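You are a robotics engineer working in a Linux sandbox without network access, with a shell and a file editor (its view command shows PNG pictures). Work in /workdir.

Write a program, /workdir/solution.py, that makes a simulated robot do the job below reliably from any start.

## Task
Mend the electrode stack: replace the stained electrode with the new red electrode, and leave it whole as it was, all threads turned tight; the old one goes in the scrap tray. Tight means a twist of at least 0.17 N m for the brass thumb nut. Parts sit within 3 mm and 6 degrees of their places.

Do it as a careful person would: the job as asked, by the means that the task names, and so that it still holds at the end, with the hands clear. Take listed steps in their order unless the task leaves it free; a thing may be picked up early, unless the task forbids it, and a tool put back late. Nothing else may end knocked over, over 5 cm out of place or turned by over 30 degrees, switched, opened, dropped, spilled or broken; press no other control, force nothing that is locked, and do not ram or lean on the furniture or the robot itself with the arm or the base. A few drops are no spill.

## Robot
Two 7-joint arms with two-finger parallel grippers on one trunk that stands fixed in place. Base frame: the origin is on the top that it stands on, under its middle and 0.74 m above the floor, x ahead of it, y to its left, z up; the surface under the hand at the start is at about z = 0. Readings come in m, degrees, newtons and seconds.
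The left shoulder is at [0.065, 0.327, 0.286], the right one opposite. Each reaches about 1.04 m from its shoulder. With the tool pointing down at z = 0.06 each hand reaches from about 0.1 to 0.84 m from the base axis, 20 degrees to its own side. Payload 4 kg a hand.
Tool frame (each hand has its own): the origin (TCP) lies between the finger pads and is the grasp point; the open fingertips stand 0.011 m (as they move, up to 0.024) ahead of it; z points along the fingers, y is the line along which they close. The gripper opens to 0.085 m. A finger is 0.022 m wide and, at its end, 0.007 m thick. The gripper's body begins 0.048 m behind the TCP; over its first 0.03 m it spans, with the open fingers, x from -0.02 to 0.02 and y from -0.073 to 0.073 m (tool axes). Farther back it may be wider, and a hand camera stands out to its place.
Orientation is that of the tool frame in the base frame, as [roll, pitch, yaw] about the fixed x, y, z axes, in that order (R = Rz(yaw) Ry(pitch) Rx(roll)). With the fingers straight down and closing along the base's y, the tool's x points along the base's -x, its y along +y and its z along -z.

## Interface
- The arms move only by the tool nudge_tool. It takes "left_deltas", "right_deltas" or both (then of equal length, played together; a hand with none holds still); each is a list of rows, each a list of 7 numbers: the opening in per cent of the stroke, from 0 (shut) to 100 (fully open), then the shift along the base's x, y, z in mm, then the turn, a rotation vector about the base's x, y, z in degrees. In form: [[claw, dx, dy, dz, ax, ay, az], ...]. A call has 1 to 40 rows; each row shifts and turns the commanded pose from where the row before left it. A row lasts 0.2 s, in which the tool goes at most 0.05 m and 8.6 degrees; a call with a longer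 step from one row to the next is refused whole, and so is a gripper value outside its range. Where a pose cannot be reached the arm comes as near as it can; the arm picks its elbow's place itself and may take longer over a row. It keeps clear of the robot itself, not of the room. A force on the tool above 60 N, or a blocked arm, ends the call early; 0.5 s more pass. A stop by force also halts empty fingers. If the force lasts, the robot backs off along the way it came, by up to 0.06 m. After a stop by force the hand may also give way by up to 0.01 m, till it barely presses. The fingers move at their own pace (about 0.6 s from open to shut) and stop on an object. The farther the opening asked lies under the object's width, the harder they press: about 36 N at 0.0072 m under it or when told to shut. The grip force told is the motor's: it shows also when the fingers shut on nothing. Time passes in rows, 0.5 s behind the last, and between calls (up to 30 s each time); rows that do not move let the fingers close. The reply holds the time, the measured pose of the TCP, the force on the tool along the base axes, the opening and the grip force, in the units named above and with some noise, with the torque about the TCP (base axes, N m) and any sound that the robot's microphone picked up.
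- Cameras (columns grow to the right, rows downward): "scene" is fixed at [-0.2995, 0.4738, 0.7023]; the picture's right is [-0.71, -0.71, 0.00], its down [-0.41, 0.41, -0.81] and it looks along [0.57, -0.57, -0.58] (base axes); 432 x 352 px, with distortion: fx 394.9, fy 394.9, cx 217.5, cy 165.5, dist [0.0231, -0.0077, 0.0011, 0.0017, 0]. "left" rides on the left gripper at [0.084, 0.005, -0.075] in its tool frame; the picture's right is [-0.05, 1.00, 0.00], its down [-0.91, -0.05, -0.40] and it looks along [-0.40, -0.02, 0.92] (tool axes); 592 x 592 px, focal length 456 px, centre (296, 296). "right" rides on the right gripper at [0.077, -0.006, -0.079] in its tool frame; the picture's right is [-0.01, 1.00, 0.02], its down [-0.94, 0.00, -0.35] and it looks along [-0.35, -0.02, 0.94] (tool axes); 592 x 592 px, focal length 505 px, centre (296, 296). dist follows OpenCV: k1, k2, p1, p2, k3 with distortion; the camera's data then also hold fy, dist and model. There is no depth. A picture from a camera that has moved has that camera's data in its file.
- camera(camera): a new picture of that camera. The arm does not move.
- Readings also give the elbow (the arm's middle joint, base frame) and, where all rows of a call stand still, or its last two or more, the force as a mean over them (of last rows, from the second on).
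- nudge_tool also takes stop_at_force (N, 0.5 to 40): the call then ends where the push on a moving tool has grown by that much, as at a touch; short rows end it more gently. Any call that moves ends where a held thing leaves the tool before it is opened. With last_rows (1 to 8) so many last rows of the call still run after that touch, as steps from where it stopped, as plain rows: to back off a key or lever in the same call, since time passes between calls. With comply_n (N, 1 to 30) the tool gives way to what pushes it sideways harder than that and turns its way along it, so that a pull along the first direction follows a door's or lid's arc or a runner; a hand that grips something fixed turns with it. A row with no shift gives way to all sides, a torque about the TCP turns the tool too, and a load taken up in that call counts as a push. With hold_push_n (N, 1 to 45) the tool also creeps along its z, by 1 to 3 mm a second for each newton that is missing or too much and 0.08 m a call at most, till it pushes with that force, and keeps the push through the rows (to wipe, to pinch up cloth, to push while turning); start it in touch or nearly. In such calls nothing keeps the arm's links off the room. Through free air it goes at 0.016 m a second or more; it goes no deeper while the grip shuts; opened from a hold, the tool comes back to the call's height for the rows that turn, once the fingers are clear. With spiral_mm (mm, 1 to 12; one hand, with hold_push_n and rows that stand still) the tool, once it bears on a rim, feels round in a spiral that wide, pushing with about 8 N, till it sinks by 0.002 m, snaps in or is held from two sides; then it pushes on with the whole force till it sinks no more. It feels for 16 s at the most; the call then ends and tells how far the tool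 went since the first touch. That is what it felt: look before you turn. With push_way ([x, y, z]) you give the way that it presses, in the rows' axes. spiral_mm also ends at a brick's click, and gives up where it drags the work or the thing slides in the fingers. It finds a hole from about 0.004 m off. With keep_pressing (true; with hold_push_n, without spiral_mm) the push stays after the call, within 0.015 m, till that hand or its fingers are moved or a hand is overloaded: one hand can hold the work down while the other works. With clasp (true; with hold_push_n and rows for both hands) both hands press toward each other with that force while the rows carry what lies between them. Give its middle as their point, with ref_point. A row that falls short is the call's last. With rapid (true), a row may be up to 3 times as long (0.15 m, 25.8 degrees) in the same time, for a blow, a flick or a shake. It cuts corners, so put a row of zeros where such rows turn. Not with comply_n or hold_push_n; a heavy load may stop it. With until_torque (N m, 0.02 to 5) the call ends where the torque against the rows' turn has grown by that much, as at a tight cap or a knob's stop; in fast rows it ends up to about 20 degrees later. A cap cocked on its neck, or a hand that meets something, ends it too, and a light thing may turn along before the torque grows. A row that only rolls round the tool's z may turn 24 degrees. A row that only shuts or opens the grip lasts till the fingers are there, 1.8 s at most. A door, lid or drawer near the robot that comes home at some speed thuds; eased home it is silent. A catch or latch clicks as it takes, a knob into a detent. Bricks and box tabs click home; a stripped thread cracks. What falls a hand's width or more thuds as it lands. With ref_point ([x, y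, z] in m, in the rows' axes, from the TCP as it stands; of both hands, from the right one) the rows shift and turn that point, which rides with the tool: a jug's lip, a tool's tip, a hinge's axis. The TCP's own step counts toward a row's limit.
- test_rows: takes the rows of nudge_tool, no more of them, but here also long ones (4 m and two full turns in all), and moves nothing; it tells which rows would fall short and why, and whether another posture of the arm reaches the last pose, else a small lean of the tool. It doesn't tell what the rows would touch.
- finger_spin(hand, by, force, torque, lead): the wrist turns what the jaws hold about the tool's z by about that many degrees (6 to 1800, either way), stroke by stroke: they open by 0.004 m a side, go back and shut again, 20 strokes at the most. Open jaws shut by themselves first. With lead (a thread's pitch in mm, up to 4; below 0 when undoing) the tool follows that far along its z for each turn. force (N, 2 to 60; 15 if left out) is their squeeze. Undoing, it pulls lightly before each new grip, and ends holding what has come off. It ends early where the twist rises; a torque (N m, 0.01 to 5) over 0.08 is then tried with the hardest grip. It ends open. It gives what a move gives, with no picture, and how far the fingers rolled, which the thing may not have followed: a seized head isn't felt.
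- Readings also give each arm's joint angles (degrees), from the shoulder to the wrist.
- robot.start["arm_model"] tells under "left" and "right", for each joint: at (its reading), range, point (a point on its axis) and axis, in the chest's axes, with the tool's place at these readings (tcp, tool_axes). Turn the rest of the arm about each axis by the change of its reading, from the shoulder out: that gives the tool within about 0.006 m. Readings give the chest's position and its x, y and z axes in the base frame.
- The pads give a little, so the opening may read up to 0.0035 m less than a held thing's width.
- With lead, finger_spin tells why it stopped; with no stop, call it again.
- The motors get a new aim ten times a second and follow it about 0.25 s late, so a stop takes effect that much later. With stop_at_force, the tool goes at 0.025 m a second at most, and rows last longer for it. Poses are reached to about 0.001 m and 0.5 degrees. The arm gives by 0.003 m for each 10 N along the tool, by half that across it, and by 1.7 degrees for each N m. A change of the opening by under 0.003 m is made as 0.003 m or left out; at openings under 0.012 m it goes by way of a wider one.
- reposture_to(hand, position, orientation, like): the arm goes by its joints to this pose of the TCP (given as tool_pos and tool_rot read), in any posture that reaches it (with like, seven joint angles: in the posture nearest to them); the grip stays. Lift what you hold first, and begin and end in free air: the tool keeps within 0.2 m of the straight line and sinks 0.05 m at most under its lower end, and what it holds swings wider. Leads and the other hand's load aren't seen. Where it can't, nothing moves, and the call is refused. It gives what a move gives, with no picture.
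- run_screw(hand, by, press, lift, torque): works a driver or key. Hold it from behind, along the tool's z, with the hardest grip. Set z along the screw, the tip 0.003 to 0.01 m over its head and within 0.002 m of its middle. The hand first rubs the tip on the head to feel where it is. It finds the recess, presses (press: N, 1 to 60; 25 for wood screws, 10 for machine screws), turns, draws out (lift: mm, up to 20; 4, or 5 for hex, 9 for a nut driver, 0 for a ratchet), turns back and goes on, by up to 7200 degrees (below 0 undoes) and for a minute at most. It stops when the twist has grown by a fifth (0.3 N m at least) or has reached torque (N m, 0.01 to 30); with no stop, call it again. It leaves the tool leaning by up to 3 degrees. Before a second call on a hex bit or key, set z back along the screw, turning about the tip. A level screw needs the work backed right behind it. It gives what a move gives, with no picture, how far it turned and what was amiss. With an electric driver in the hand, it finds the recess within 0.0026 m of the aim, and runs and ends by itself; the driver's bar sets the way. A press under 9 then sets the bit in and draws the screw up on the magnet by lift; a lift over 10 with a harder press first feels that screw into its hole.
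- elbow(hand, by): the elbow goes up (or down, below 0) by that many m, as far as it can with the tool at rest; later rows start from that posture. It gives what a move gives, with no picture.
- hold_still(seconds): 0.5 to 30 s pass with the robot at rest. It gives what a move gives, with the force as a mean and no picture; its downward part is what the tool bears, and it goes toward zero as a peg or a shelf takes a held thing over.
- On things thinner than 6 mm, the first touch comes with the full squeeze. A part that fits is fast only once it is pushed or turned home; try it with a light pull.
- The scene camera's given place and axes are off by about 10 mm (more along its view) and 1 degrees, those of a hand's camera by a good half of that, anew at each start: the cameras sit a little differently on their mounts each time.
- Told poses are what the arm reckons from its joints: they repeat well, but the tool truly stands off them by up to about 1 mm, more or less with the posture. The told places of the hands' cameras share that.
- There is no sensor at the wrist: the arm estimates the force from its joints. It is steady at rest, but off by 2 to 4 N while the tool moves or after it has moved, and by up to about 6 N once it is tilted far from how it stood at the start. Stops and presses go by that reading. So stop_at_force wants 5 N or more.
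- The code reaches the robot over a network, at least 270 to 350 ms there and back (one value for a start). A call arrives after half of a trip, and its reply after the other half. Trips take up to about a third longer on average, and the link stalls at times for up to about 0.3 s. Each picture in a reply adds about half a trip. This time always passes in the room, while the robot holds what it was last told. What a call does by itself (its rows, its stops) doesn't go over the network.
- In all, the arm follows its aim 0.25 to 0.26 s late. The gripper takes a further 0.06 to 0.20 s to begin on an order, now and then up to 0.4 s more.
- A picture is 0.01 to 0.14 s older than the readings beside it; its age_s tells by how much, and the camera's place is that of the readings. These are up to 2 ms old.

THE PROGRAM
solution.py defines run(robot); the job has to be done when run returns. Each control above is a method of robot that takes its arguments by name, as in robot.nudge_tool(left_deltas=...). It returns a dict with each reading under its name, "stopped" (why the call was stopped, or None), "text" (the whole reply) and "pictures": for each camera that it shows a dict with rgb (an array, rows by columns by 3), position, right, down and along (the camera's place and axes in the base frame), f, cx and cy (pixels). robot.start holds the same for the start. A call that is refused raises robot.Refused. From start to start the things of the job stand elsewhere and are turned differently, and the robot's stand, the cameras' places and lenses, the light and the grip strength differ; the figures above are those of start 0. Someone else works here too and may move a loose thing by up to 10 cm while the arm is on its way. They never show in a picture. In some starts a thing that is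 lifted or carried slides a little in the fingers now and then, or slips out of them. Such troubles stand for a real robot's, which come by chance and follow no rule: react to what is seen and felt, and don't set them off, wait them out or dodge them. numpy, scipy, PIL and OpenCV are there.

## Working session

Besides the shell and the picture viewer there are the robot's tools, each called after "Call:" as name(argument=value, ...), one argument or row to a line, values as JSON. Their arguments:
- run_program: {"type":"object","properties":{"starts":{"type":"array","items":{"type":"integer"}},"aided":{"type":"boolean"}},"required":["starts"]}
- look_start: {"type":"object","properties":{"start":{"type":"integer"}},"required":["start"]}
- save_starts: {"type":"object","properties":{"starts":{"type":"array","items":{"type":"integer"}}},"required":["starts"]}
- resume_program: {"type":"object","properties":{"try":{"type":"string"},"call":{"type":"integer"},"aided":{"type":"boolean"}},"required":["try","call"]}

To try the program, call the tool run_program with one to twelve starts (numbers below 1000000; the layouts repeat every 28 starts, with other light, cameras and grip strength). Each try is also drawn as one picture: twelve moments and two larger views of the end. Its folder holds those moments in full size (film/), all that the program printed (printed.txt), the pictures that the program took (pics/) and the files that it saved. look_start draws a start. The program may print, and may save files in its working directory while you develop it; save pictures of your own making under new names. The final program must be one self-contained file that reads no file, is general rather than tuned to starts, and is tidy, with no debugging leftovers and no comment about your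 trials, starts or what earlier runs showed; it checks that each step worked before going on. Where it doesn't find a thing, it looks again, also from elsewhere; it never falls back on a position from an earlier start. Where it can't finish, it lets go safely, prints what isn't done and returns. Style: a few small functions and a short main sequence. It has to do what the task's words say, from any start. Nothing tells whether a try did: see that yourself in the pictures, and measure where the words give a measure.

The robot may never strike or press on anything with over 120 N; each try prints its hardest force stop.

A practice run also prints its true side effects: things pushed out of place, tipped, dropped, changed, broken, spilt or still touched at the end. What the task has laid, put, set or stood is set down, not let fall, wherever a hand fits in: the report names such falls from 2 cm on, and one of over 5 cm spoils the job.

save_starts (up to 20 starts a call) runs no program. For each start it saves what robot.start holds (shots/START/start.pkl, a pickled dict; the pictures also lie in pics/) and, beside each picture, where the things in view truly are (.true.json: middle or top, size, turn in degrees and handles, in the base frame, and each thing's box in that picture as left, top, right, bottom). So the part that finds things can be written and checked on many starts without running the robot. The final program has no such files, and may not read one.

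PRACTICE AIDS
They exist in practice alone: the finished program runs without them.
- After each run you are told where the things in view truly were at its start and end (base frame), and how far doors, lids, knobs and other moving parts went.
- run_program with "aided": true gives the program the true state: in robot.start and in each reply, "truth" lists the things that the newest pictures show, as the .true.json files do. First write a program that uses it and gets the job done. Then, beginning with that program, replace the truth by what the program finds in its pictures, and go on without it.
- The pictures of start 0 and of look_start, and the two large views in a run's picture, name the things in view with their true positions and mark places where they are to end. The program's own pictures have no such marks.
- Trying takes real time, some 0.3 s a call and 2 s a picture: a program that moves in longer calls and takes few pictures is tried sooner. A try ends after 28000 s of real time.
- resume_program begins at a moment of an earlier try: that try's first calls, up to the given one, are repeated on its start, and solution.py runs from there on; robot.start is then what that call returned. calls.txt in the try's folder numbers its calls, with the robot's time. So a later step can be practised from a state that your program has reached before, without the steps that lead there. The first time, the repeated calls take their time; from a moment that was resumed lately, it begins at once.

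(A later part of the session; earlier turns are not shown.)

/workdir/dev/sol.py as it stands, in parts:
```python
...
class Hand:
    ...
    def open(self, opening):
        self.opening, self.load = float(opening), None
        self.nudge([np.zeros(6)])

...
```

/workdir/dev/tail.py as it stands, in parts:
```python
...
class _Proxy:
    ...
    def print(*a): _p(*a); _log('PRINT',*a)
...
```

```bash
cd /workdir && cat > tools/lg.py <<'E'
"""lg.py run first last [all]: compact log"""
import sys,re
r=sys.argv[1]; a,b=int(sys.argv[2]),int(sys.argv[3]); full=len(sys.argv)>4
for l in open(f'/workdir/runs/{r}/log.txt'):
    m=re.match(r'\s*(\d+)\s+([\d.]+)\s+(.*)',l)
    if not m: print(l.rstrip()); continue
    if not a<=int(m[1])<=b: continue
    t=m[3]
    if 'tray_in None' in t or t=='. cam': continue
    if not full and (t.startswith(('. elbow','. cam','> nut_lift','> reach_nut','> locate ','> pin_down','> sight_tray','< sight_tray','> top_','< top_plate','> fetch','> park','> set_down','< sight [','< pick True','< set_down True')) or (t.startswith('. nudge') and 'stopped' not in t and 'spiral' not in t and 'reach' not in t)): continue
    t=re.sub(r'stopped in row (\d+) \(right hand\): the force on the tool changed by as much as was asked.*',r'TOUCH r\1',t).replace('; the commanded pose is now the measured one','').replace("{'stop_at_force': ",'{f')
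    t=re.sub(r' +',' ',t).replace('[ ','[').replace(', ',' ')
    if len(sys.argv)<=5: t=re.sub(r' q \[.*? (-?\d+)\] ',r' q7=\1 ',t)
    print(m[1],t[:330])
E
python tools/lg.py 017_start3 130 600
```

```text
130 < top_colour grey
130 > remove_plate <clamp bar None 0.0>
130 > lift_off <clamp bar None 0.0>
135 < free_spot [[0.308 0.148 0.0081] -77.1510]
139 . nudge 25 {f6} [0.3082 0.1478 0.0226] [-179.7 0.2 102.9] F [1.3 2.0 -0.7] w 0.0288 q7=20 e0.54 TOUCH r24
140 . nudge 9 {f6} [0.3082 0.1479 0.0225] [-179.8 0.2 102.9] F [0.0 1.1 -1.1] w 0.0288 q7=19 e0.54 TOUCH r5
145 < top_colour blue
145 > remove_plate <blue electrode None 0.0>
145 > lift_off <blue electrode None 0.0>
150 < free_spot [[0.228 0.148 0.0117] -77.1510]
154 . nudge 24 {f6} [0.2275 0.1484 0.0219] [180.0 0.2 102.8] F [0.0 0.8 -0.4] w 0.0288 q7=10 e0.56 TOUCH r24
155 . nudge 8 {f6} [0.2285 0.1482 0.0223] [180.0 -0.2 102.8] F [0.6 1.2 0.0] w 0.0288 q7=10 e0.56 TOUCH r5
160 < top_colour purple
160 > remove_plate <purple electrode None 0.0>
160 > lift_off <purple electrode None 0.0>
168 < free_spot [[0.164 -0.06 0.0117] -77.1510]
172 . nudge 24 {f6} [0.1648 -0.0593 0.0213] [-179.8 0.0 102.9] F [0.7 -0.4 0.8] w 0.0288 q7=-2 e0.63 TOUCH r23
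173 . nudge 8 {f6} [0.1648 -0.0594 0.0213] [-179.8 0.0 102.9] F [0.3 0.0 0.2] w 0.0288 q7=-2 e0.63 TOUCH r4
178 < top_colour yellow
178 > remove_plate <yellow electrode None 0.0>
178 > lift_off <yellow electrode None 0.0>
183 < free_spot [[0.372 0.164 0.0117] -77.1510]
187 . nudge 24 {f6} [0.3722 0.1636 0.0209] [-180.0 0.0 102.5] F [1.3 -1.7 1.2] w 0.0288 q7=27 e0.51 TOUCH r24
188 . nudge 7 {f6} [0.3726 0.1639 0.0207] [180.0 0.3 103.0] F [0.6 -0.6 0.0] w 0.0288 q7=27 e0.51 TOUCH r7
193 < top_colour brown
193 > scrap <stained electrode None 0.0>
193 > locate_tray
196 < tray_in [[0.3091 -0.2236 0.0204] 64.4703]
196 > lift_off <stained electrode None 0.0>
202 > lay_in_tray <stained electrode None 0.0>
202 < pose_in_tray P([0.3091 -0.2236 0.0264] -115.5 )
206 . nudge 24 {f5} [0.3102 -0.2237 0.0252] [-180.0 0.1 64.5] F [0.4 -1.1 -1.0] w 0.0288 q7=20 e0.64 TOUCH r23
207 . nudge 7 {f5} [0.3097 -0.223 0.0255] [-180.0 0.2 64.5] F [0.2 0.4 -1.3] w 0.0288 q7=20 e0.64 TOUCH r4
209 > is_in_tray <stained electrode [0.3091 -0.2236 0.0117] -115.5>
214 < pin_down True <stained electrode [0.3103 -0.2235 0.0142] -115.8>
214 > locate_tray
217 < tray_in [[0.3091 -0.2229 0.0204] 64.3978]
217 < is_in_tray True
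217 > install <red electrode [0.1844 0.0553 0.0117] -47.4>
217 > pick <red electrode [0.1844 0.0553 0.0117] -47.4>
222 < pin_down True <red electrode [0.1842 0.0549 0.0108] -47.6>
222 < choose_grip G(0 0 0 0 0.016)
228 < near_hole 0.0001
230 < near_hole 0.0002
232 > thread_on <red electrode [0.1842 0.0549 0.0108] -47.6> [0.3201 0.0019 0.1291] 0.0575
238 . nudge 9 {f6} [0.3198 0.0027 0.0672] [179.8 0.1 102.6] F [0.0 -0.1 0.0] w 0.0288 q7=25 e0.62 TOUCH r9
239 . nudge 4 {f6} [0.32 0.0017 0.0674] [179.8 0.1 102.7] F [0.6 0.5 0.1] w 0.0288 q7=25 e0.62 TOUCH r4
239 < thread_on True
243 < top_colour red
243 > install <yellow electrode [0.372 0.164 0.0117] -77.2>
243 > pick <yellow electrode [0.372 0.164 0.0117] -77.2>
248 < pin_down True <yellow electrode [0.372 0.1635 0.0107] -77.2>
248 < choose_grip G(0 0 0 0 0.016)
253 < near_hole -0.0003
255 < near_hole -0.0004
257 > thread_on <yellow electrode [0.372 0.1635 0.0107] -77.2> [0.3201 0.0019 0.1291] 0.0728
265 . nudge 12 {f6} [0.3208 0.0017 0.1369] [-179.7 -0.2 102.7] F [-0.9 -2.9 0.4] w 0.0288 q7=30 e0.65 TOUCH r5
266 . nudge 40 {f6} [0.3207 0.0015 0.1368] [-179.7 -0.2 102.7] F [-0.8 -3.0 0.7] w 0.0288 q7=30 e0.65 TOUCH r4
267 . nudge 39 {f6} [0.3207 0.0015 0.1366] [-179.7 -0.2 102.7] F [-1.0 -2.8 0.1] w 0.0288 q7=30 e0.65 TOUCH r3
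268 . nudge 3 {'hold_push_n': 5 'spiral_mm': 4} [0.3205 0.0009 0.0825] [-179.9 -0.2 104.1] F [1.1 -0.3 4.3] w 0.0288 q7=28 e0.62 the right tool went since the first touch: [0.0001 -0.0006 0.0]
269 . nudge 2 {f6} [0.3206 0.0004 0.0826] [-179.9 -0.2 104.1] F [1.6 0.6 -0.8] w 0.0288 q7=28 e0.62 TOUCH r2
269 < thread_on True
274 < top_colour yellow
274 > install <purple electrode [0.164 -0.06 0.0117] -77.2>
274 > pick <purple electrode [0.164 -0.06 0.0117] -77.2>
279 < pin_down True <purple electrode [0.1641 -0.0587 0.0118] -77.4>
279 < choose_grip G(0 0 0 0 0.016)
286 < near_hole -0.0000
288 < near_hole -0.0001
290 > thread_on <purple electrode [0.1641 -0.0587 0.0118] -77.4> [0.3201 0.0019 0.1291] 0.0882
297 . nudge 8 {f6} [0.3202 0.0023 0.0991] [179.6 -0.3 103.1] F [1.1 0.6 1.6] w 0.0288 q7=28 e0.63 TOUCH r8
298 . nudge 5 {f6} [0.3194 0.0023 0.0994] [179.4 -0.1 103.1] F [0.8 -0.4 1.7] w 0.0288 q7=27 e0.63 TOUCH r5
298 < thread_on True
302 < top_colour purple
302 > install <blue electrode [0.228 0.148 0.0117] -77.2>
302 > pick <blue electrode [0.228 0.148 0.0117] -77.2>
307 < pin_down True <blue electrode [0.2277 0.1469 0.0118] -77.5>
307 < choose_grip G(0 0 0 0 0.016)
311 < near_hole 0.0002
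313 < near_hole -0.0002
315 > thread_on <blue electrode [0.2277 0.1469 0.0118] -77.5> [0.3201 0.0019 0.1291] 0.1035
321 . nudge 8 {f6} [0.3205 0.0027 0.1161] [-180.0 -0.1 102.6] F [1.7 -2.0 0.0] w 0.0288 q7=29 e0.64 TOUCH r8
322 . nudge 6 {f6} [0.3202 0.0023 0.1161] [-180.0 -0.1 102.6] F [2.3 -1.4 -0.2] w 0.0288 q7=29 e0.64 TOUCH r4
322 < thread_on True
326 < top_colour blue
326 > install <clamp bar [0.308 0.148 0.0081] -77.2>
326 > pick <clamp bar [0.308 0.148 0.0081] -77.2>
331 < pin_down True <clamp bar [0.3081 0.1473 0.0067] -77.4>
331 < choose_grip G(0 0 0 0 0.016)
335 < near_hole -0.0002
337 < near_hole -0.0001
339 > thread_on <clamp bar [0.3081 0.1473 0.0067] -77.4> [0.3201 0.0019 0.1291] 0.1152
345 . nudge 9 {f6} [0.3202 0.0021 0.1289] [179.9 0.1 102.7] F [-0.7 -1.4 2.6] w 0.0288 q7=29 e0.64 TOUCH r9
346 . nudge 4 {f6} [0.3202 0.0021 0.1289] [179.9 0.1 102.7] F [-0.3 -1.0 2.6] w 0.0288 q7=29 e0.64 TOUCH r4
346 < thread_on True
350 < top_colour grey
350 > start_nut <thumb nut [0.228 -0.028 0.0108] -77.2> [0.312 0.0374 0.1291]
350 > pick <thumb nut [0.228 -0.028 0.0108] -77.2>
355 < pin_down True <thumb nut [0.2284 -0.028 0.0105] -77.2>
355 < choose_grip G(0 0 0 0 0.016)
362 < near_hole -0.0002
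364 < near_hole -0.0005
366 > thread_on <thumb nut [0.2284 -0.028 0.0105] -77.2> [0.312 0.0374 0.1291] 0.1366
374 . nudge 4 {f6} [0.3121 0.0371 0.1504] [-179.8 -0.1 102.7] F [0.3 -0.7 0.1] w 0.0216 q7=28 e0.64 TOUCH r3
374 < thread_on True
375 . finge 0 {'by': 360 'lead': 1.0} [0.3119 0.0382 0.1495] [179.6 0.5 -77.5] F [0.6 -1.7 -1.4] w 0.0323 q7=-114 e0.65 fingers rolled: 360.0 strokes: 3
379 < nut_lift 0.0053
379 > tighten <thumb nut [0.312 0.0374 0.135 ] -77.2> [0.312 0.0374 0.1291]
383 < nut_lift 0.0054
390 . finge 0 {'by': 1800 'lead': 1.0 'torque': 0.35} [0.3119 0.0375 0.1458] [-179.7 0.7 -157.3] F [0.4 -1.2 -1.0] w 0.0323 q7=-176 e0.60 fingers rolled: 980.0 strokes: 6
395 < nut_lift 0.0023
402 . finge 0 {'by': 1800 'lead': 1.0 'torque': 0.35} [0.3113 0.0375 0.1425] [-179.9 0.3 -157.2] F [0.8 0.0 -2.4] w 0.0323 q7=-175 e0.60 fingers rolled: 980.0 strokes: 6
407 < nut_lift -0.0002
413 . finge 0 {'by': 1800 'lead': 1.0 'torque': 0.35} [0.312 0.0381 0.1424] [-180.0 0.1 -87.3] F [0.3 -3.9 -1.9] w 0.0336 q7=-118 e0.63 fingers rolled: 222.0 strokes: 3 stopped: the twist at the wrist rose to the torque asked for
417 < nut_lift -0.0006
417 > start_nut <thumb nut [0.404 -0.092 0.0108] -77.2> [0.3282 -0.0337 0.1291]
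417 > pick <thumb nut [0.404 -0.092 0.0108] -77.2>
422 < pin_down True <thumb nut [0.4039 -0.093 0.0095] -77.2>
422 < choose_grip G(0 0 0 0 0.016)
429 < near_hole 0.0001
431 < near_hole -0.0001
433 > thread_on <thumb nut [0.4039 -0.093 0.0095] -77.2> [0.3282 -0.0337 0.1291] 0.1366
440 . nudge 4 {f6} [0.3286 -0.0336 0.1495] [180.0 -0.1 102.7] F [0.6 -0.6 -1.7] w 0.0221 q7=54 e0.67 TOUCH r4
441 . nudge 4 {f6} [0.3286 -0.0336 0.1495] [180.0 -0.1 102.7] F [0.5 -0.9 -1.9] w 0.0221 q7=54 e0.67 TOUCH r4
441 < thread_on True
442 . finge 0 {'by': 360 'lead': 1.0} [0.3284 -0.0337 0.1486] [-179.7 0.2 -77.0] F [0.5 -1.8 -1.5] w 0.0328 q7=-102 e0.66 fingers rolled: 360.0 strokes: 3
446 < nut_lift 0.0054
446 > tighten <thumb nut [0.3282 -0.0337 0.135 ] -77.2> [0.3282 -0.0337 0.1291]
450 < nut_lift 0.0054
456 . finge 0 {'by': 1800 'lead': 1.0 'torque': 0.35} [0.3291 -0.0337 0.1464] [179.8 -0.4 -176.7] F [0.1 -2.1 -1.3] w 0.0328 q7=-175 e0.58 fingers rolled: 1000.0 strokes: 6
461 < nut_lift 0.0027
465 . finge 0 {'by': 1800 'lead': 1.0 'torque': 0.35} [0.3287 -0.034 0.1441] [179.5 -0.4 -177.5] F [0.3 -2.2 -0.7] w 0.0323 q7=-175 e0.58 fingers rolled: 1000.0 strokes: 6
470 < nut_lift -0.0000
476 . finge 0 {'by': 1800 'lead': 1.0 'torque': 0.35} [0.3288 -0.0336 0.1431] [-179.9 -0.1 15.0] F [0.5 -2.3 -1.6] w 0.0333 q7=-18 e0.67 fingers rolled: 121.0 strokes: 3 stopped: the twist at the wrist rose to the torque asked for
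480 < nut_lift -0.0004
480 > tighten <thumb nut [0.312 0.0374 0.1291] -77.2> [0.312 0.0374 0.1291]
485 < nut_lift -0.0006
492 . finge 0 {'by': 1800 'lead': 1.0 'torque': 0.35} [0.3118 0.0378 0.142 ] [180.0 -0.1 101.6] F [0.3 -0.6 -0.3] w 0.0328 q7=49 e0.65 fingers rolled: 0.0 strokes: 2 stopped: the twist at the wrist rose to the torque asked for
496 < nut_lift -0.0008
496 > tighten <thumb nut [0.3282 -0.0337 0.1293] -77.2> [0.3282 -0.0337 0.1291]
501 < nut_lift -0.0002
505 . finge 0 {'by': 1800 'lead': 1.0 'torque': 0.35} [0.3286 -0.0338 0.1436] [-179.8 -0.1 100.4] F [-0.9 -2.5 -0.8] w 0.0323 q7=55 e0.67 fingers rolled: 2.0 strokes: 2 stopped: the twist at the wrist rose to the torque asked for
509 < nut_lift -0.0002
509 > stand_clear
511 PRINT calls 511 sim 1663.7 cpu 7
```

```bash
cd /workdir && wc -l dev/sol.py && cat dev/build.sh && cat dev/tail.py
```

```text
1140 dev/sol.py
#!/bin/bash
cd /workdir; (cat dev/sol.py; echo; echo "import builtins; print=builtins.print"; cat dev/tail.py $1) > solution.py; python -c "import solution"


# ======== development logging (not part of the final program)
import functools, pickle, traceback, time
np.set_printoptions(precision=4, suppress=True, linewidth=250)
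_depth=[0]; _state={'n':0,'t':0,'truth':{}}
def _log(*a):
    with open('log.txt','a') as f: f.write('%3d %6.1f '%(_state['n'],_state['t'])+' '*_depth[0]+' '.join(map(str,a))+'\n')
def _s(x):
    if isinstance(x,Part): return '<%s %s %.1f%s>'%(x.name,x.point,x.yaw,' fallen' if x.fallen else '')
    if isinstance(x,Pose): return 'P(%s %.1f %s)'%(x.point,x.yaw,np.round(x.lean,1) if np.abs(x.lean).max()>1 else '')
    if isinstance(x,(View,Hand,Bench,Handler,dict)): return ''
    if isinstance(x,Grip): return 'G%s'%(tuple(x),)
    if isinstance(x,(list,tuple)): return '['+' '.join(filter(None,(_s(y) for y in x[:6])))+']'
    if isinstance(x,float): return '%.4f'%x
    return str(x).replace('\n','')[:150]
def _trace(f,quiet=False):
    @functools.wraps(f)
    def g(*a,**k):
        if not quiet: _log('>',f.__name__,*filter(None,map(_s,a)))
        _depth[0]+=1
        try: r=f(*a,**k)
        except Exception as e: _depth[0]-=1; _log('!',f.__name__,repr(e)); raise
        _depth[0]-=1
        part=[x for x in a if isinstance(x,Part)]
        if quiet or r is not None: _log('<',f.__name__,_s(r),*(map(_s,part) if f.__name__=='pin_down' else []))
        return r
    return g
class _Proxy:
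    def __init__(s,r): s._r=r; s.start=r.start; s.Refused=r.Refused
    def __getattr__(s,name):
        f=getattr(s._r,name)
        def g(**k):
            r=f(**k); _state['n']+=1; _state['t']=r.get('time',_state['t'])
            opts={a:b for a,b in k.items() if 'deltas' not in a and a not in('hand','camera','position','orientation','like')}
            if name=='camera':
                ch=[]
                for t in r.get('truth') or []:
                    if 'centre' in t:
                        key=(t['name'],tuple(t['centre']),t.get('tilt'))
                        if key not in _state['truth']: _state['truth'][key]=1; ch.append('%s %s y%s t%s z%s;'%(t['name'],t['centre'],t['yaw'],t.get('tilt'),t['foot_top_z']))
                _log('. cam',*(['TRUE']+ch if ch else []))
            else:
                extra=[l for l in r['text'].split('\n') if not l.startswith(('time','left_','right_','chest','left joints allow','right joints allow'))]
                _log('.',name[:5],len(k.get('right_deltas',[])),opts or '',np.array(r['right_tool_pos']),r['right_tool_rot'],'F',r['right_force'],'w',r['right_gripper_width'],'q',np.round(r['right_joint angles']).astype(int),'e%.2f'%r['right_elbow'][2],*[e[:200] for e in extra])
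            return r
        return g
for _n in ('find_stack','calibrate','touch','measure_stack'): globals()[_n]=_trace(globals()[_n])
for _n in ('fit_mount','tray_in'): globals()[_n]=_trace(globals()[_n],True)
for _c in (Handler,Repair):
    for _n,_f in list(vars(_c).items()):
        if callable(_f) and not isinstance(_f,staticmethod) and _n not in('__init__','has_room','over_rods','views_of','views_of_table','travel'):
            setattr(_c,_n,_trace(_f,_n in('sight','choose_grip','free_spot','near_hole','pose_in_tray')))
_run=run
def run(robot):
    global print
    _p=print
    def print(*a): _p(*a); _log('PRINT',*a)
    t=time.process_time()
    try: _run(_Proxy(robot))
    except Exception: print(traceback.format_exc()[-900:])
    print('calls',_state['n'],'sim',_state['t'],'cpu %.0f'%(time.process_time()-t))
```

```bash
cd /workdir && sed -n 1,480p dev/sol.py
```

```text
"""Mend the electrode stack: the stained electrode goes to the scrap tray, the red one in its place.

The right arm does the work, guided by its hand camera; the left one is put out of the way.
Lengths are in metres and angles in degrees. A part's place is the middle of its top face.
"""
import itertools
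from dataclasses import dataclass
from typing import NamedTuple

import cv2
import numpy as np
from scipy import ndimage
from scipy.optimize import least_squares
from scipy.spatial.transform import Rotation

UP = np.array([0.0, 0.0, 1.0])

# The robot.
SHOULDER = np.array([0.065, -0.327, 0.286])
WRIST_TO_TOOL = 0.31
FINGERTIP = 0.023
FULL_OPENING = 0.085

# Proportions of the things, in units of the distance between the stack's two rods.
ELECTRODE = np.array([1.265, 0.394, 0.21])
CLAMP_BAR = np.array([1.265, 0.394, 0.161])
NUT = np.array([0.305, 0.305, 0.198])
BASE_PLATE = np.array([1.82, 1.17, 0.1])
TRAY = np.array([1.71, 1.45, 0.33])
TRAY_FLOOR = 0.055
HOLE_RADIUS = 0.042
STACK_HEIGHT = 1.63
ROD_OVER_BAR = 0.19
THREAD_LENGTH = 0.095

THREAD_PITCH_MM = 1.0
TIGHT_TORQUE = 0.35
SURE_HOLE = 0.53


class Dropped(Exception):
    """The part in the hand has slipped out."""


class GiveUp(Exception):
    """A step cannot be done."""


# ---------------------------------------------------------------- geometry

def heading(yaw):
    return np.array([np.cos(np.radians(yaw)), np.sin(np.radians(yaw)), 0.0])


def bearing(vector):
    return np.degrees(np.arctan2(vector[1], vector[0]))


def near_angle(angle, middle):
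    """The same angle, written within half a turn of middle."""
    return middle + (angle - middle + 180) % 360 - 180


def at_height(point, z):
    return np.array([point[0], point[1], z])


def gap(a, b):
    """Level distance between points."""
    return np.linalg.norm((a - b)[..., :2], axis=-1)


def grid(centre, half, step):
    """A level square grid of points, indexed by x and then y."""
    ticks = np.arange(-round(half / step), round(half / step) + 1) * step
    x, y = np.meshgrid(ticks, ticks, indexing="ij")
    return centre + np.dstack([x, y, np.zeros_like(x)])


def outline(centre, yaw, size):
    """Points along the edges of a level rectangle, and their outward normals."""
    points, normals = [], []
    for side in range(4):
        reach, span = size[side % 2] / 2, size[1 - side % 2] / 2
        normal, along = heading(yaw + 90 * side), heading(yaw + 90 * side + 90)
        for offset in np.linspace(-span, span, int(span / 0.003) + 2):
            points.append(centre + reach * normal + offset * along)
            normals.append(normal)
    return np.array(points), np.array(normals)


def circle(centre, radius):
    """Points on a level circle, and their outward normals."""
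    normals = np.array([heading(angle) for angle in range(0, 360, 10)])
    return centre + radius * normals, normals


def outside_by(points, centre, yaw, size):
    """How far points lie outside a level rectangle (below zero: inside it)."""
    local = (points - centre) @ np.column_stack([heading(yaw), heading(yaw + 90)])
    return np.max(np.abs(local) - size[:2] / 2, axis=-1)


def triangulate(eyes, points):
    """Where the lines of sight through some points meet, and by how much they miss."""
    ways = (points - eyes) / np.linalg.norm(points - eyes, axis=1, keepdims=True)
    across = np.eye(3) - ways[:, :, None] * ways[:, None, :]
    meeting = np.linalg.lstsq(across.reshape(-1, 3), (across @ eyes[..., None]).ravel(), rcond=None)[0]
    return meeting, np.linalg.norm(across @ (meeting - eyes)[..., None], axis=1).max()


class Pose(NamedTuple):
    """A tool pose: fingers down, the camera facing along yaw, then tilted by the rotation vector lean."""
    point: np.ndarray
    yaw: float
    lean: np.ndarray = np.zeros(3)

    @property
    def rotation(self):
        return Rotation.from_rotvec(self.lean, degrees=True) * Rotation.from_euler("yz", [180, self.yaw], degrees=True)

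    def backed(self, distance):
        return self._replace(point=self.point - distance * self.rotation.apply(UP))

    def at(self, z):
        return self._replace(point=at_height(self.point, z))


def easy_yaw(point):
    """The yaw at which the right wrist is in the middle of its range."""
    return bearing(point - SHOULDER) - 180


def poses_between(start, goal, step, turn):
    """Evenly spaced poses up to goal, turning the way that the wrist's range allows."""
    goal = goal._replace(yaw=near_angle(goal.yaw, easy_yaw(goal.point)))
    angle = abs(goal.yaw - start.yaw) + np.linalg.norm(goal.lean - start.lean)
    count = int(max(np.linalg.norm(goal.point - start.point) / step, angle / turn)) + 1
    return [Pose(*(a + (b - a) * k / count for a, b in zip(start, goal))) for k in range(count + 1)]


def reachable(pose):
    span = np.linalg.norm(pose.backed(WRIST_TO_TOOL).point - SHOULDER)
    return 0.258 < span < 0.715 and abs(near_angle(pose.yaw - easy_yaw(pose.point), 0)) < 160


SURVEY = [Pose(np.array([x, y, 0.37]), yaw) for x, y, yaw in (
    (0.34, -0.25, -120), (0.26, -0.02, -90), (0.33, 0.1, -170), (0.27, 0.2, -100), (0.18, 0.15, -30), (0.2, -0.08, 0))]
WIDER_SURVEY = [Pose(np.array([x, y, 0.37]), yaw) for x, y, yaw in (
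    (0.28, -0.3, -40), (0.3, -0.42, -110), (0.4, -0.15, -200), (0.25, -0.1, -170), (0.3, 0.1, -260), (0.18, 0.2, -240))]


# ---------------------------------------------------------------- vision

class Camera:
    """What has been learnt about the hand camera: its tint, the error of its mount, and how it shows red."""

    def __init__(self):
        self.cast = np.ones(3)
        self.mount = np.zeros(6)
        self.red_hue = 12.0

    @property
    def hues(self):
        return {"red": self.red_hue, "brown": self.red_hue + 16, "yellow": 47, "green": 140, "blue": 215, "purple": 270}


class View:
    """A white-balanced picture from the hand camera, with the camera's pose."""

    def __init__(self, picture, camera):
        self.picture, self.camera = picture, camera
        self.rgb = ((picture["rgb"] + 1.0) / camera.cast).astype(np.float32)
        self.remount(camera.mount)

    def remount(self, mount):
        """Correct the told pose by a turn (radians) and a shift in the camera's own axes."""
        told = np.column_stack([self.picture[key] for key in ("right", "down", "along")])
        self.axes = told @ Rotation.from_rotvec(mount[:3]).as_matrix()
        self.eye = self.picture["position"] + told @ mount[3:]

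    def project(self, points):
        local = (points - self.eye) @ self.axes
        middle = [self.picture["cx"], self.picture["cy"]]
        return middle + self.picture["f"] * local[..., :2] / np.maximum(local[..., 2:], 1e-3)

    def sample(self, points, image=None):
        """What the picture, or a mask of it, shows at a grid of points; zero outside it."""
        image = self.rgb if image is None else image.astype(np.float32)
        return cv2.remap(image, self.project(points).astype(np.float32), None, cv2.INTER_LINEAR)

    def slide(self, points, z):
        """Points moved along their lines of sight to height z."""
        return self.eye + (points - self.eye) * (z - self.eye[2]) / (points[..., 2:] - self.eye[2])

    def floor(self, z):
        """A millimetre grid over what the picture covers at height z."""
        return grid(self.slide(self.eye + self.axes[:, 2], z), 0.7 * (self.eye[2] - z), 0.001)


def colour_cast(pictures):
    """The tint that the camera gives to grey things."""
    pixels = np.concatenate([picture["rgb"][::4, ::4].reshape(-1, 3) for picture in pictures]) + 1.0
    grey = pixels[(pixels.min(1) > 0.65 * pixels.max(1)) & (pixels.min(1) > 60) & (pixels.max(1) < 245)]
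    return np.median(grey / grey.mean(1, keepdims=True), axis=0)


def brightness(rgb):
    return rgb.mean(-1)


def yellowness(rgb):
    return np.maximum(np.minimum(rgb[..., 0], 1.3 * rgb[..., 1]) - rgb[..., 2], 0)


def is_yellow(rgb):
    hue, saturation, value = cv2.split(cv2.cvtColor(rgb, cv2.COLOR_RGB2HSV))
    return (hue > 27) & (hue < 66) & (saturation > 0.35) & (value > 25)


def ring_mean(image, inner, outer):
    """Mean of an image over a ring (radii in pixels) round each pixel."""
    radius = np.linalg.norm(grid(0, outer + 1, 1), axis=2)
    kernel = ((radius >= inner) & (radius <= outer)).astype(np.float32)
    return cv2.filter2D(image.astype(np.float32), -1, kernel / kernel.sum())


def peaks(points, score, least):
    """The points where a score peaks above least, best first."""
    found = (score == ndimage.maximum_filter(score, 11)) & (score > least)
    return points[found][np.argsort(-score[found])]


def edge_support(view, points, normals):
    """The share of an outline along which the picture shows an edge."""
    across = view.sample(points[:, None] + normals[:, None] * np.linspace(-0.003, 0.003, 13)[:, None])
    steps = np.abs(across[:, 2:] - across[:, :-2]).max(axis=(1, 2))
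    return np.mean(steps > 0.06 * across.mean(axis=(1, 2)) + 3)


def centre_hole(view, point, radius, channel):
    """The middle of the hole near a point, and how surely (0 to 1) the channel rises all round its rim."""
    step = 0.00015
    points = grid(point, radius + 0.003, step)
    slope = np.dstack(np.gradient(ndimage.gaussian_filter(channel(view.sample(points)), 1.5)))
    strength = np.linalg.norm(slope, axis=2, keepdims=True)
    slope /= strength + 0.5 * np.percentile(strength, 90) + 1e-6
    offsets = grid(0, radius + 0.0015, step)[..., :2]
    distance = np.linalg.norm(offsets, axis=2, keepdims=True) + 1e-9
    score = np.full(points.shape[:2], 1e-6)
    for size in radius * np.linspace(0.85, 1.15, 7):
        rim = np.exp(-((distance - size) / (2 * step)) ** 2)
        kernel = offsets / distance * rim / rim.sum()
        match = [cv2.filter2D(slope[..., k], -1, kernel[..., k], borderType=cv2.BORDER_CONSTANT) for k in (0, 1)]
        score = np.maximum(score, sum(match))
    weight = np.maximum(score - 0.9 * score.max(), 0)
    return np.tensordot(weight, points, 2) / weight.sum(), score.max()


def face_hsv(view, centre, yaw, size):
    """Hue, saturation and value along the plain margin of a plate's top face."""
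    margin, _ = outline(centre, yaw, size * [0.92, 0.72, 1])
    return cv2.cvtColor(view.sample(margin[None]), cv2.COLOR_RGB2HSV)[0].T


def face_colour(view, centre, yaw, size):
    """The colour that most of a plate's top face has, or None."""
    hue, saturation, value = face_hsv(view, centre, yaw, size)
    if np.mean((saturation < 0.2) & (value > 30)) > 0.85:
        return "grey"
    hues = view.camera.hues
    nearest = np.argmin([np.abs(near_angle(hue - known, 0)) for known in hues.values()], axis=0)
    votes = np.bincount(nearest[(saturation > 0.2) & (value > 30)], minlength=len(hues))
    return list(hues)[votes.argmax()] if votes.max() > 0.55 * len(hue) else None


def plates_in(view, z, size, unit, colour):
    """The pairs of holes of plates of a colour whose tops lie at about height z."""
    points = view.floor(z)
    light = brightness(view.sample(points)) + 3
    around = ring_mean(light, 5, 7.5)
    uneven = np.sqrt(np.abs(ring_mean(light ** 2, 5, 7.5) - around ** 2))
    spots = peaks(points, (around - ring_mean(light, 0, 2.3) - 1.5 * uneven) / around * (around > 20), 0.1)
    found = []
    for pair in map(np.array, itertools.combinations(spots[:60], 2)):
        scale, middle, yaw = gap(*pair) / unit, pair.mean(0), bearing(pair[1] - pair[0])
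        if (0.88 < scale < 1.16 and face_colour(view, middle, yaw, size * scale) == colour
                and edge_support(view, *outline(middle, yaw, size * scale)) > 0.6):
            holes, sureness = zip(*(centre_hole(view, spot, HOLE_RADIUS * unit * scale, brightness) for spot in pair))
            if min(sureness) > SURE_HOLE:
                found.append(np.array(holes))
    return found


def nuts_in(view, z, unit):
    """The holes of brass nuts whose tops lie at about height z."""
    points = view.floor(z)
    rgb = view.sample(points)
    yellow = yellowness(rgb)
    hollow = 1 - (ring_mean(yellow, 0, 2.3) + 5) / (ring_mean(yellow, 4, 8) + 5)
    holes = peaks(points, hollow * (ring_mean(is_yellow(rgb), 4, 8.5) > 0.85), 0.2)
    rims = [centre_hole(view, hole, HOLE_RADIUS * unit, yellowness) for hole in holes
            if edge_support(view, *circle(hole, NUT[0] * unit / 2)) > 0.85]
    return [hole for hole, sureness in rims if sureness > SURE_HOLE]


def nut_pair(view, z=0.135, unit=0.076):
    """The two nuts on the stack, left one first, as they would lie at a stack's usual height; or None."""
    for a, b in itertools.combinations(nuts_in(view, z, unit), 2):
        if 0.75 < gap(a, b) / unit < 1.3:
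            return np.array([a, b] if a[1] > b[1] else [b, a])
    return None


def tray_in(view, z, size):
    """The middle and the yaw of the yellow tray whose rim is at height z, if all of it is in view."""
    points = view.floor(z)
    mask = is_yellow(view.sample(points)).astype(np.uint8)
    for contour in cv2.findContours(mask.T, cv2.RETR_EXTERNAL, cv2.CHAIN_APPROX_NONE)[0]:
        (x, y), sides, yaw = cv2.minAreaRect(contour)
        scale = np.array([max(sides), min(sides)]) * 0.001 / size[:2]
        if np.all((scale > 0.96) & (scale < 1.15)) and cv2.contourArea(contour) > 0.85 * np.prod(sides):
            seen = points[0, 0] + np.array([x, y, 0]) * 0.001
            return at_height(view.slide(seen, z - size[2] / 4), z), yaw + 90 * (sides[1] > sides[0])
    return None


def bare_table(view):
    """Mask of the picture's wide, smooth, neutral grey areas."""
    red, green, blue = cv2.split(np.log(cv2.GaussianBlur(view.rgb, (0, 0), 2.5)))
    neutral = (np.abs(red - blue) < 0.045) & (np.abs(green - (red + blue) / 2) < 0.04)
    glare = (view.picture["rgb"].max(2) > 245) & (view.rgb.min(2) > 200)
    light = brightness(view.rgb)
    plain = (neutral | glare) & (light > 0.4 * np.median(light))
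    smooth = ndimage.gaussian_gradient_magnitude(np.log(light + 10), 1.1) < 0.016
    labels, _ = ndimage.label(ndimage.binary_erosion(plain & smooth, iterations=3, border_value=1))
    wide = (labels > 0) & (np.bincount(labels.ravel())[labels] > 0.07 * labels.size)
    return ndimage.binary_dilation(wide, iterations=7, mask=plain)


def height_bounds(views, cells, step):
    """How high things can stand on each cell, given where the views see through to the bare table."""
    masks = [bare_table(view) for view in views]
    height = np.full(cells.shape[:2], 0.28)
    for level in np.linspace(0.26, 0, 14):
        height[sum(view.sample(cells + level * UP, mask) for view, mask in zip(views, masks)) > 1.5] = level
    height = ndimage.grey_opening(height, 2)
    return np.minimum(height, 0.03 + 3 * step * ndimage.distance_transform_edt(height))


def fit_mount(views, pairs):
    """Fit the camera's mount and both nut tops to sightings from several sides; also gives the misfit in pixels."""
    seen = np.array([view.project(pair) for view, pair in zip(views, pairs)])

    def misfit(x):
        for view in views:
            view.remount(x[:6])
        pixels = np.array([view.project(x[6:].reshape(2, 3)) for view in views]) - seen
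        return np.concatenate([pixels.ravel(), x[:3] / 0.03, x[3:6] / 0.02])

    guess = np.concatenate([np.zeros(6), np.median(pairs, axis=0).ravel()])
    fit = least_squares(misfit, guess, loss="soft_l1", f_scale=0.5, x_scale=0.01)
    return fit.x[:6], fit.x[6:].reshape(2, 3), np.median(np.abs(fit.fun))


# ---------------------------------------------------------------- the things on the table

@dataclass(eq=False)
class Part:
    name: str
    colour: str
    size: np.ndarray
    point: np.ndarray = None
    yaw: float = 0.0
    fallen: bool = False

    @property
    def is_nut(self):
        return self.colour == "brass"


class Grip(NamedTuple):
    """How the fingers sit on a part: turned from its yaw, tilted, and shifted along it from its middle."""
    turn: float = 0.0
    pitch: float = 0.0
    roll: float = 0.0
    shift: float = 0.0
    slack: float = 0.016

    def pose(self, part, point, yaw):
        """The tool's pose when the part is at a place."""
        yaw += self.turn
        depth = 0.63 * part.size[2] if part.is_nut else part.size[2] - 0.003
        depth -= 0.011 * abs(np.radians(self.pitch)) + 0.02 * abs(np.radians(self.roll))
        lean = self.pitch * heading(yaw + 90) + self.roll * heading(yaw)
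        return Pose(point + self.shift * heading(yaw) - depth * UP, yaw, lean).backed(FINGERTIP)

    @property
    def awkwardness(self):
        return abs(self.pitch) + 3 * abs(self.roll) + 600 * abs(self.shift)


class Bench:
    """What is known of the table and of the things on it, and where there is room for the hand."""
    CELL = 0.008

    def __init__(self, rods, bar_top):
        self.unit = gap(*rods)
        self.rods = [at_height(rod, bar_top + ROD_OVER_BAR * self.unit) for rod in rods]
        self.middle = np.mean(self.rods, axis=0)
        self.yaw = near_angle(bearing(rods[1] - rods[0]) * 2, easy_yaw(self.middle) * 2) / 2
        self.bar_top = self.pile_top = bar_top
        self.table = bar_top - STACK_HEIGHT * self.unit
        self.tray = Part("scrap tray", "yellow", TRAY * self.unit)
        self.parts = [self.tray]
        self.cells = grid(np.array([0.3, -0.1, self.table]), 0.55, self.CELL)
        self.heights = np.zeros(self.cells.shape[:2])
        self.robot = self.robot_points()

    @staticmethod
    def robot_points():
        """Points on the robot's post with its bracket, and on the feet of both arms."""
        rings = [circle(np.array([0, 0, z]), 0.053)[0] for z in (0.02, 0.05)]
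        rings += [outline(np.array([0.015, 0, z]), 0, [0.122, 0.056])[0] for z in (0.09, 0.12)]
        for z in np.arange(0.05, 0.45, 0.04):
            rings.append(circle(np.array([0.03 - 0.2 * z, 0, z]), 0.025)[0][::3])
            rings += [circle(at_height(SHOULDER * [1, side, 1], z), 0.06)[0][::2] for side in (1, -1)]
        return np.concatenate(rings)

    def unmap(self, point, yaw, size):
        """Take a thing whose shape is known out of the map of heights."""
        self.heights[outside_by(self.cells, point, yaw, size) < 0.02] = 0
        self.heights = ndimage.grey_opening(self.heights, 3)

    def obstacles(self, skip=None):
        """Points on top of everything that the hand could meet."""
        raised = self.heights > 0
        base = at_height(self.middle, self.table + BASE_PLATE[2] * self.unit)
        points = [self.robot, self.cells[raised] + self.heights[raised, None] * UP,
                  outline(base, self.yaw, BASE_PLATE * self.unit)[0]]
        points += [outline(at_height(self.middle, z), self.yaw, ELECTRODE * self.unit)[0]
                   for z in np.arange(self.pile_top, self.table, -0.02)]
        points += [circle(rod, 0.003)[0][::6] for rod in self.rods]
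        points += [outline(part.point, part.yaw, part.size)[0] for part in self.parts
                   if part is not skip and part.point is not None]
        return np.concatenate(points)


def clearance(obstacles, pose, opening, load=None):
    """Least distance from obstacle points to the hand, and to a load of a given size between its fingers."""
    # Boxes in the tool's axes that reach back without end: least x, most x, half width, foremost z.
    boxes = [(-0.012, 0.012, opening / 2 + 0.008, FINGERTIP), (-0.012, 0.012, opening / 2 + 0.014, 0.012),
             (-0.018, 0.018, opening / 2 + 0.033, -0.022), (-0.02, 0.02, 0.07, -0.055),
             (-0.056, 0.045, 0.045, -0.09), (0.0, 0.102, 0.028, -0.072)]
    if load is not None:
        boxes.append((-load[0] / 2, load[0] / 2, load[1] / 2, FINGERTIP + 0.008))
    x, y, z = pose.rotation.inv().apply(obstacles[gap(obstacles, pose.point) < 0.2] - pose.point).T
    excess = [np.stack([np.maximum(low - x, x - high), np.abs(y) - half, z - front]) for low, high, half, front in boxes]
    return min(np.where(e.max(0) > 0, np.linalg.norm(np.maximum(e, 0), axis=0), e.max(0)).min(initial=1) for e in excess)


# ---------------------------------------------------------------- the hand

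class Hand:
    """The right hand: its moves, its grip and its camera."""

    def __init__(self, robot):
        self.robot = robot
        self.reply = robot.start
        self.opening = FULL_OPENING
        self.load = None
        self.camera = Camera()

    @property
    def pose(self):
        point = np.array(self.reply["right_tool_pos"])
        axes = Rotation.from_euler("xyz", self.reply["right_tool_rot"], degrees=True).as_matrix()
        lean = Rotation.align_vectors([axes[:, 2]], [-UP])[0]
        yaw = bearing(-lean.inv().apply(axes[:, 0]))
        wound = easy_yaw(point) + self.reply["right_joint angles"][6]
```

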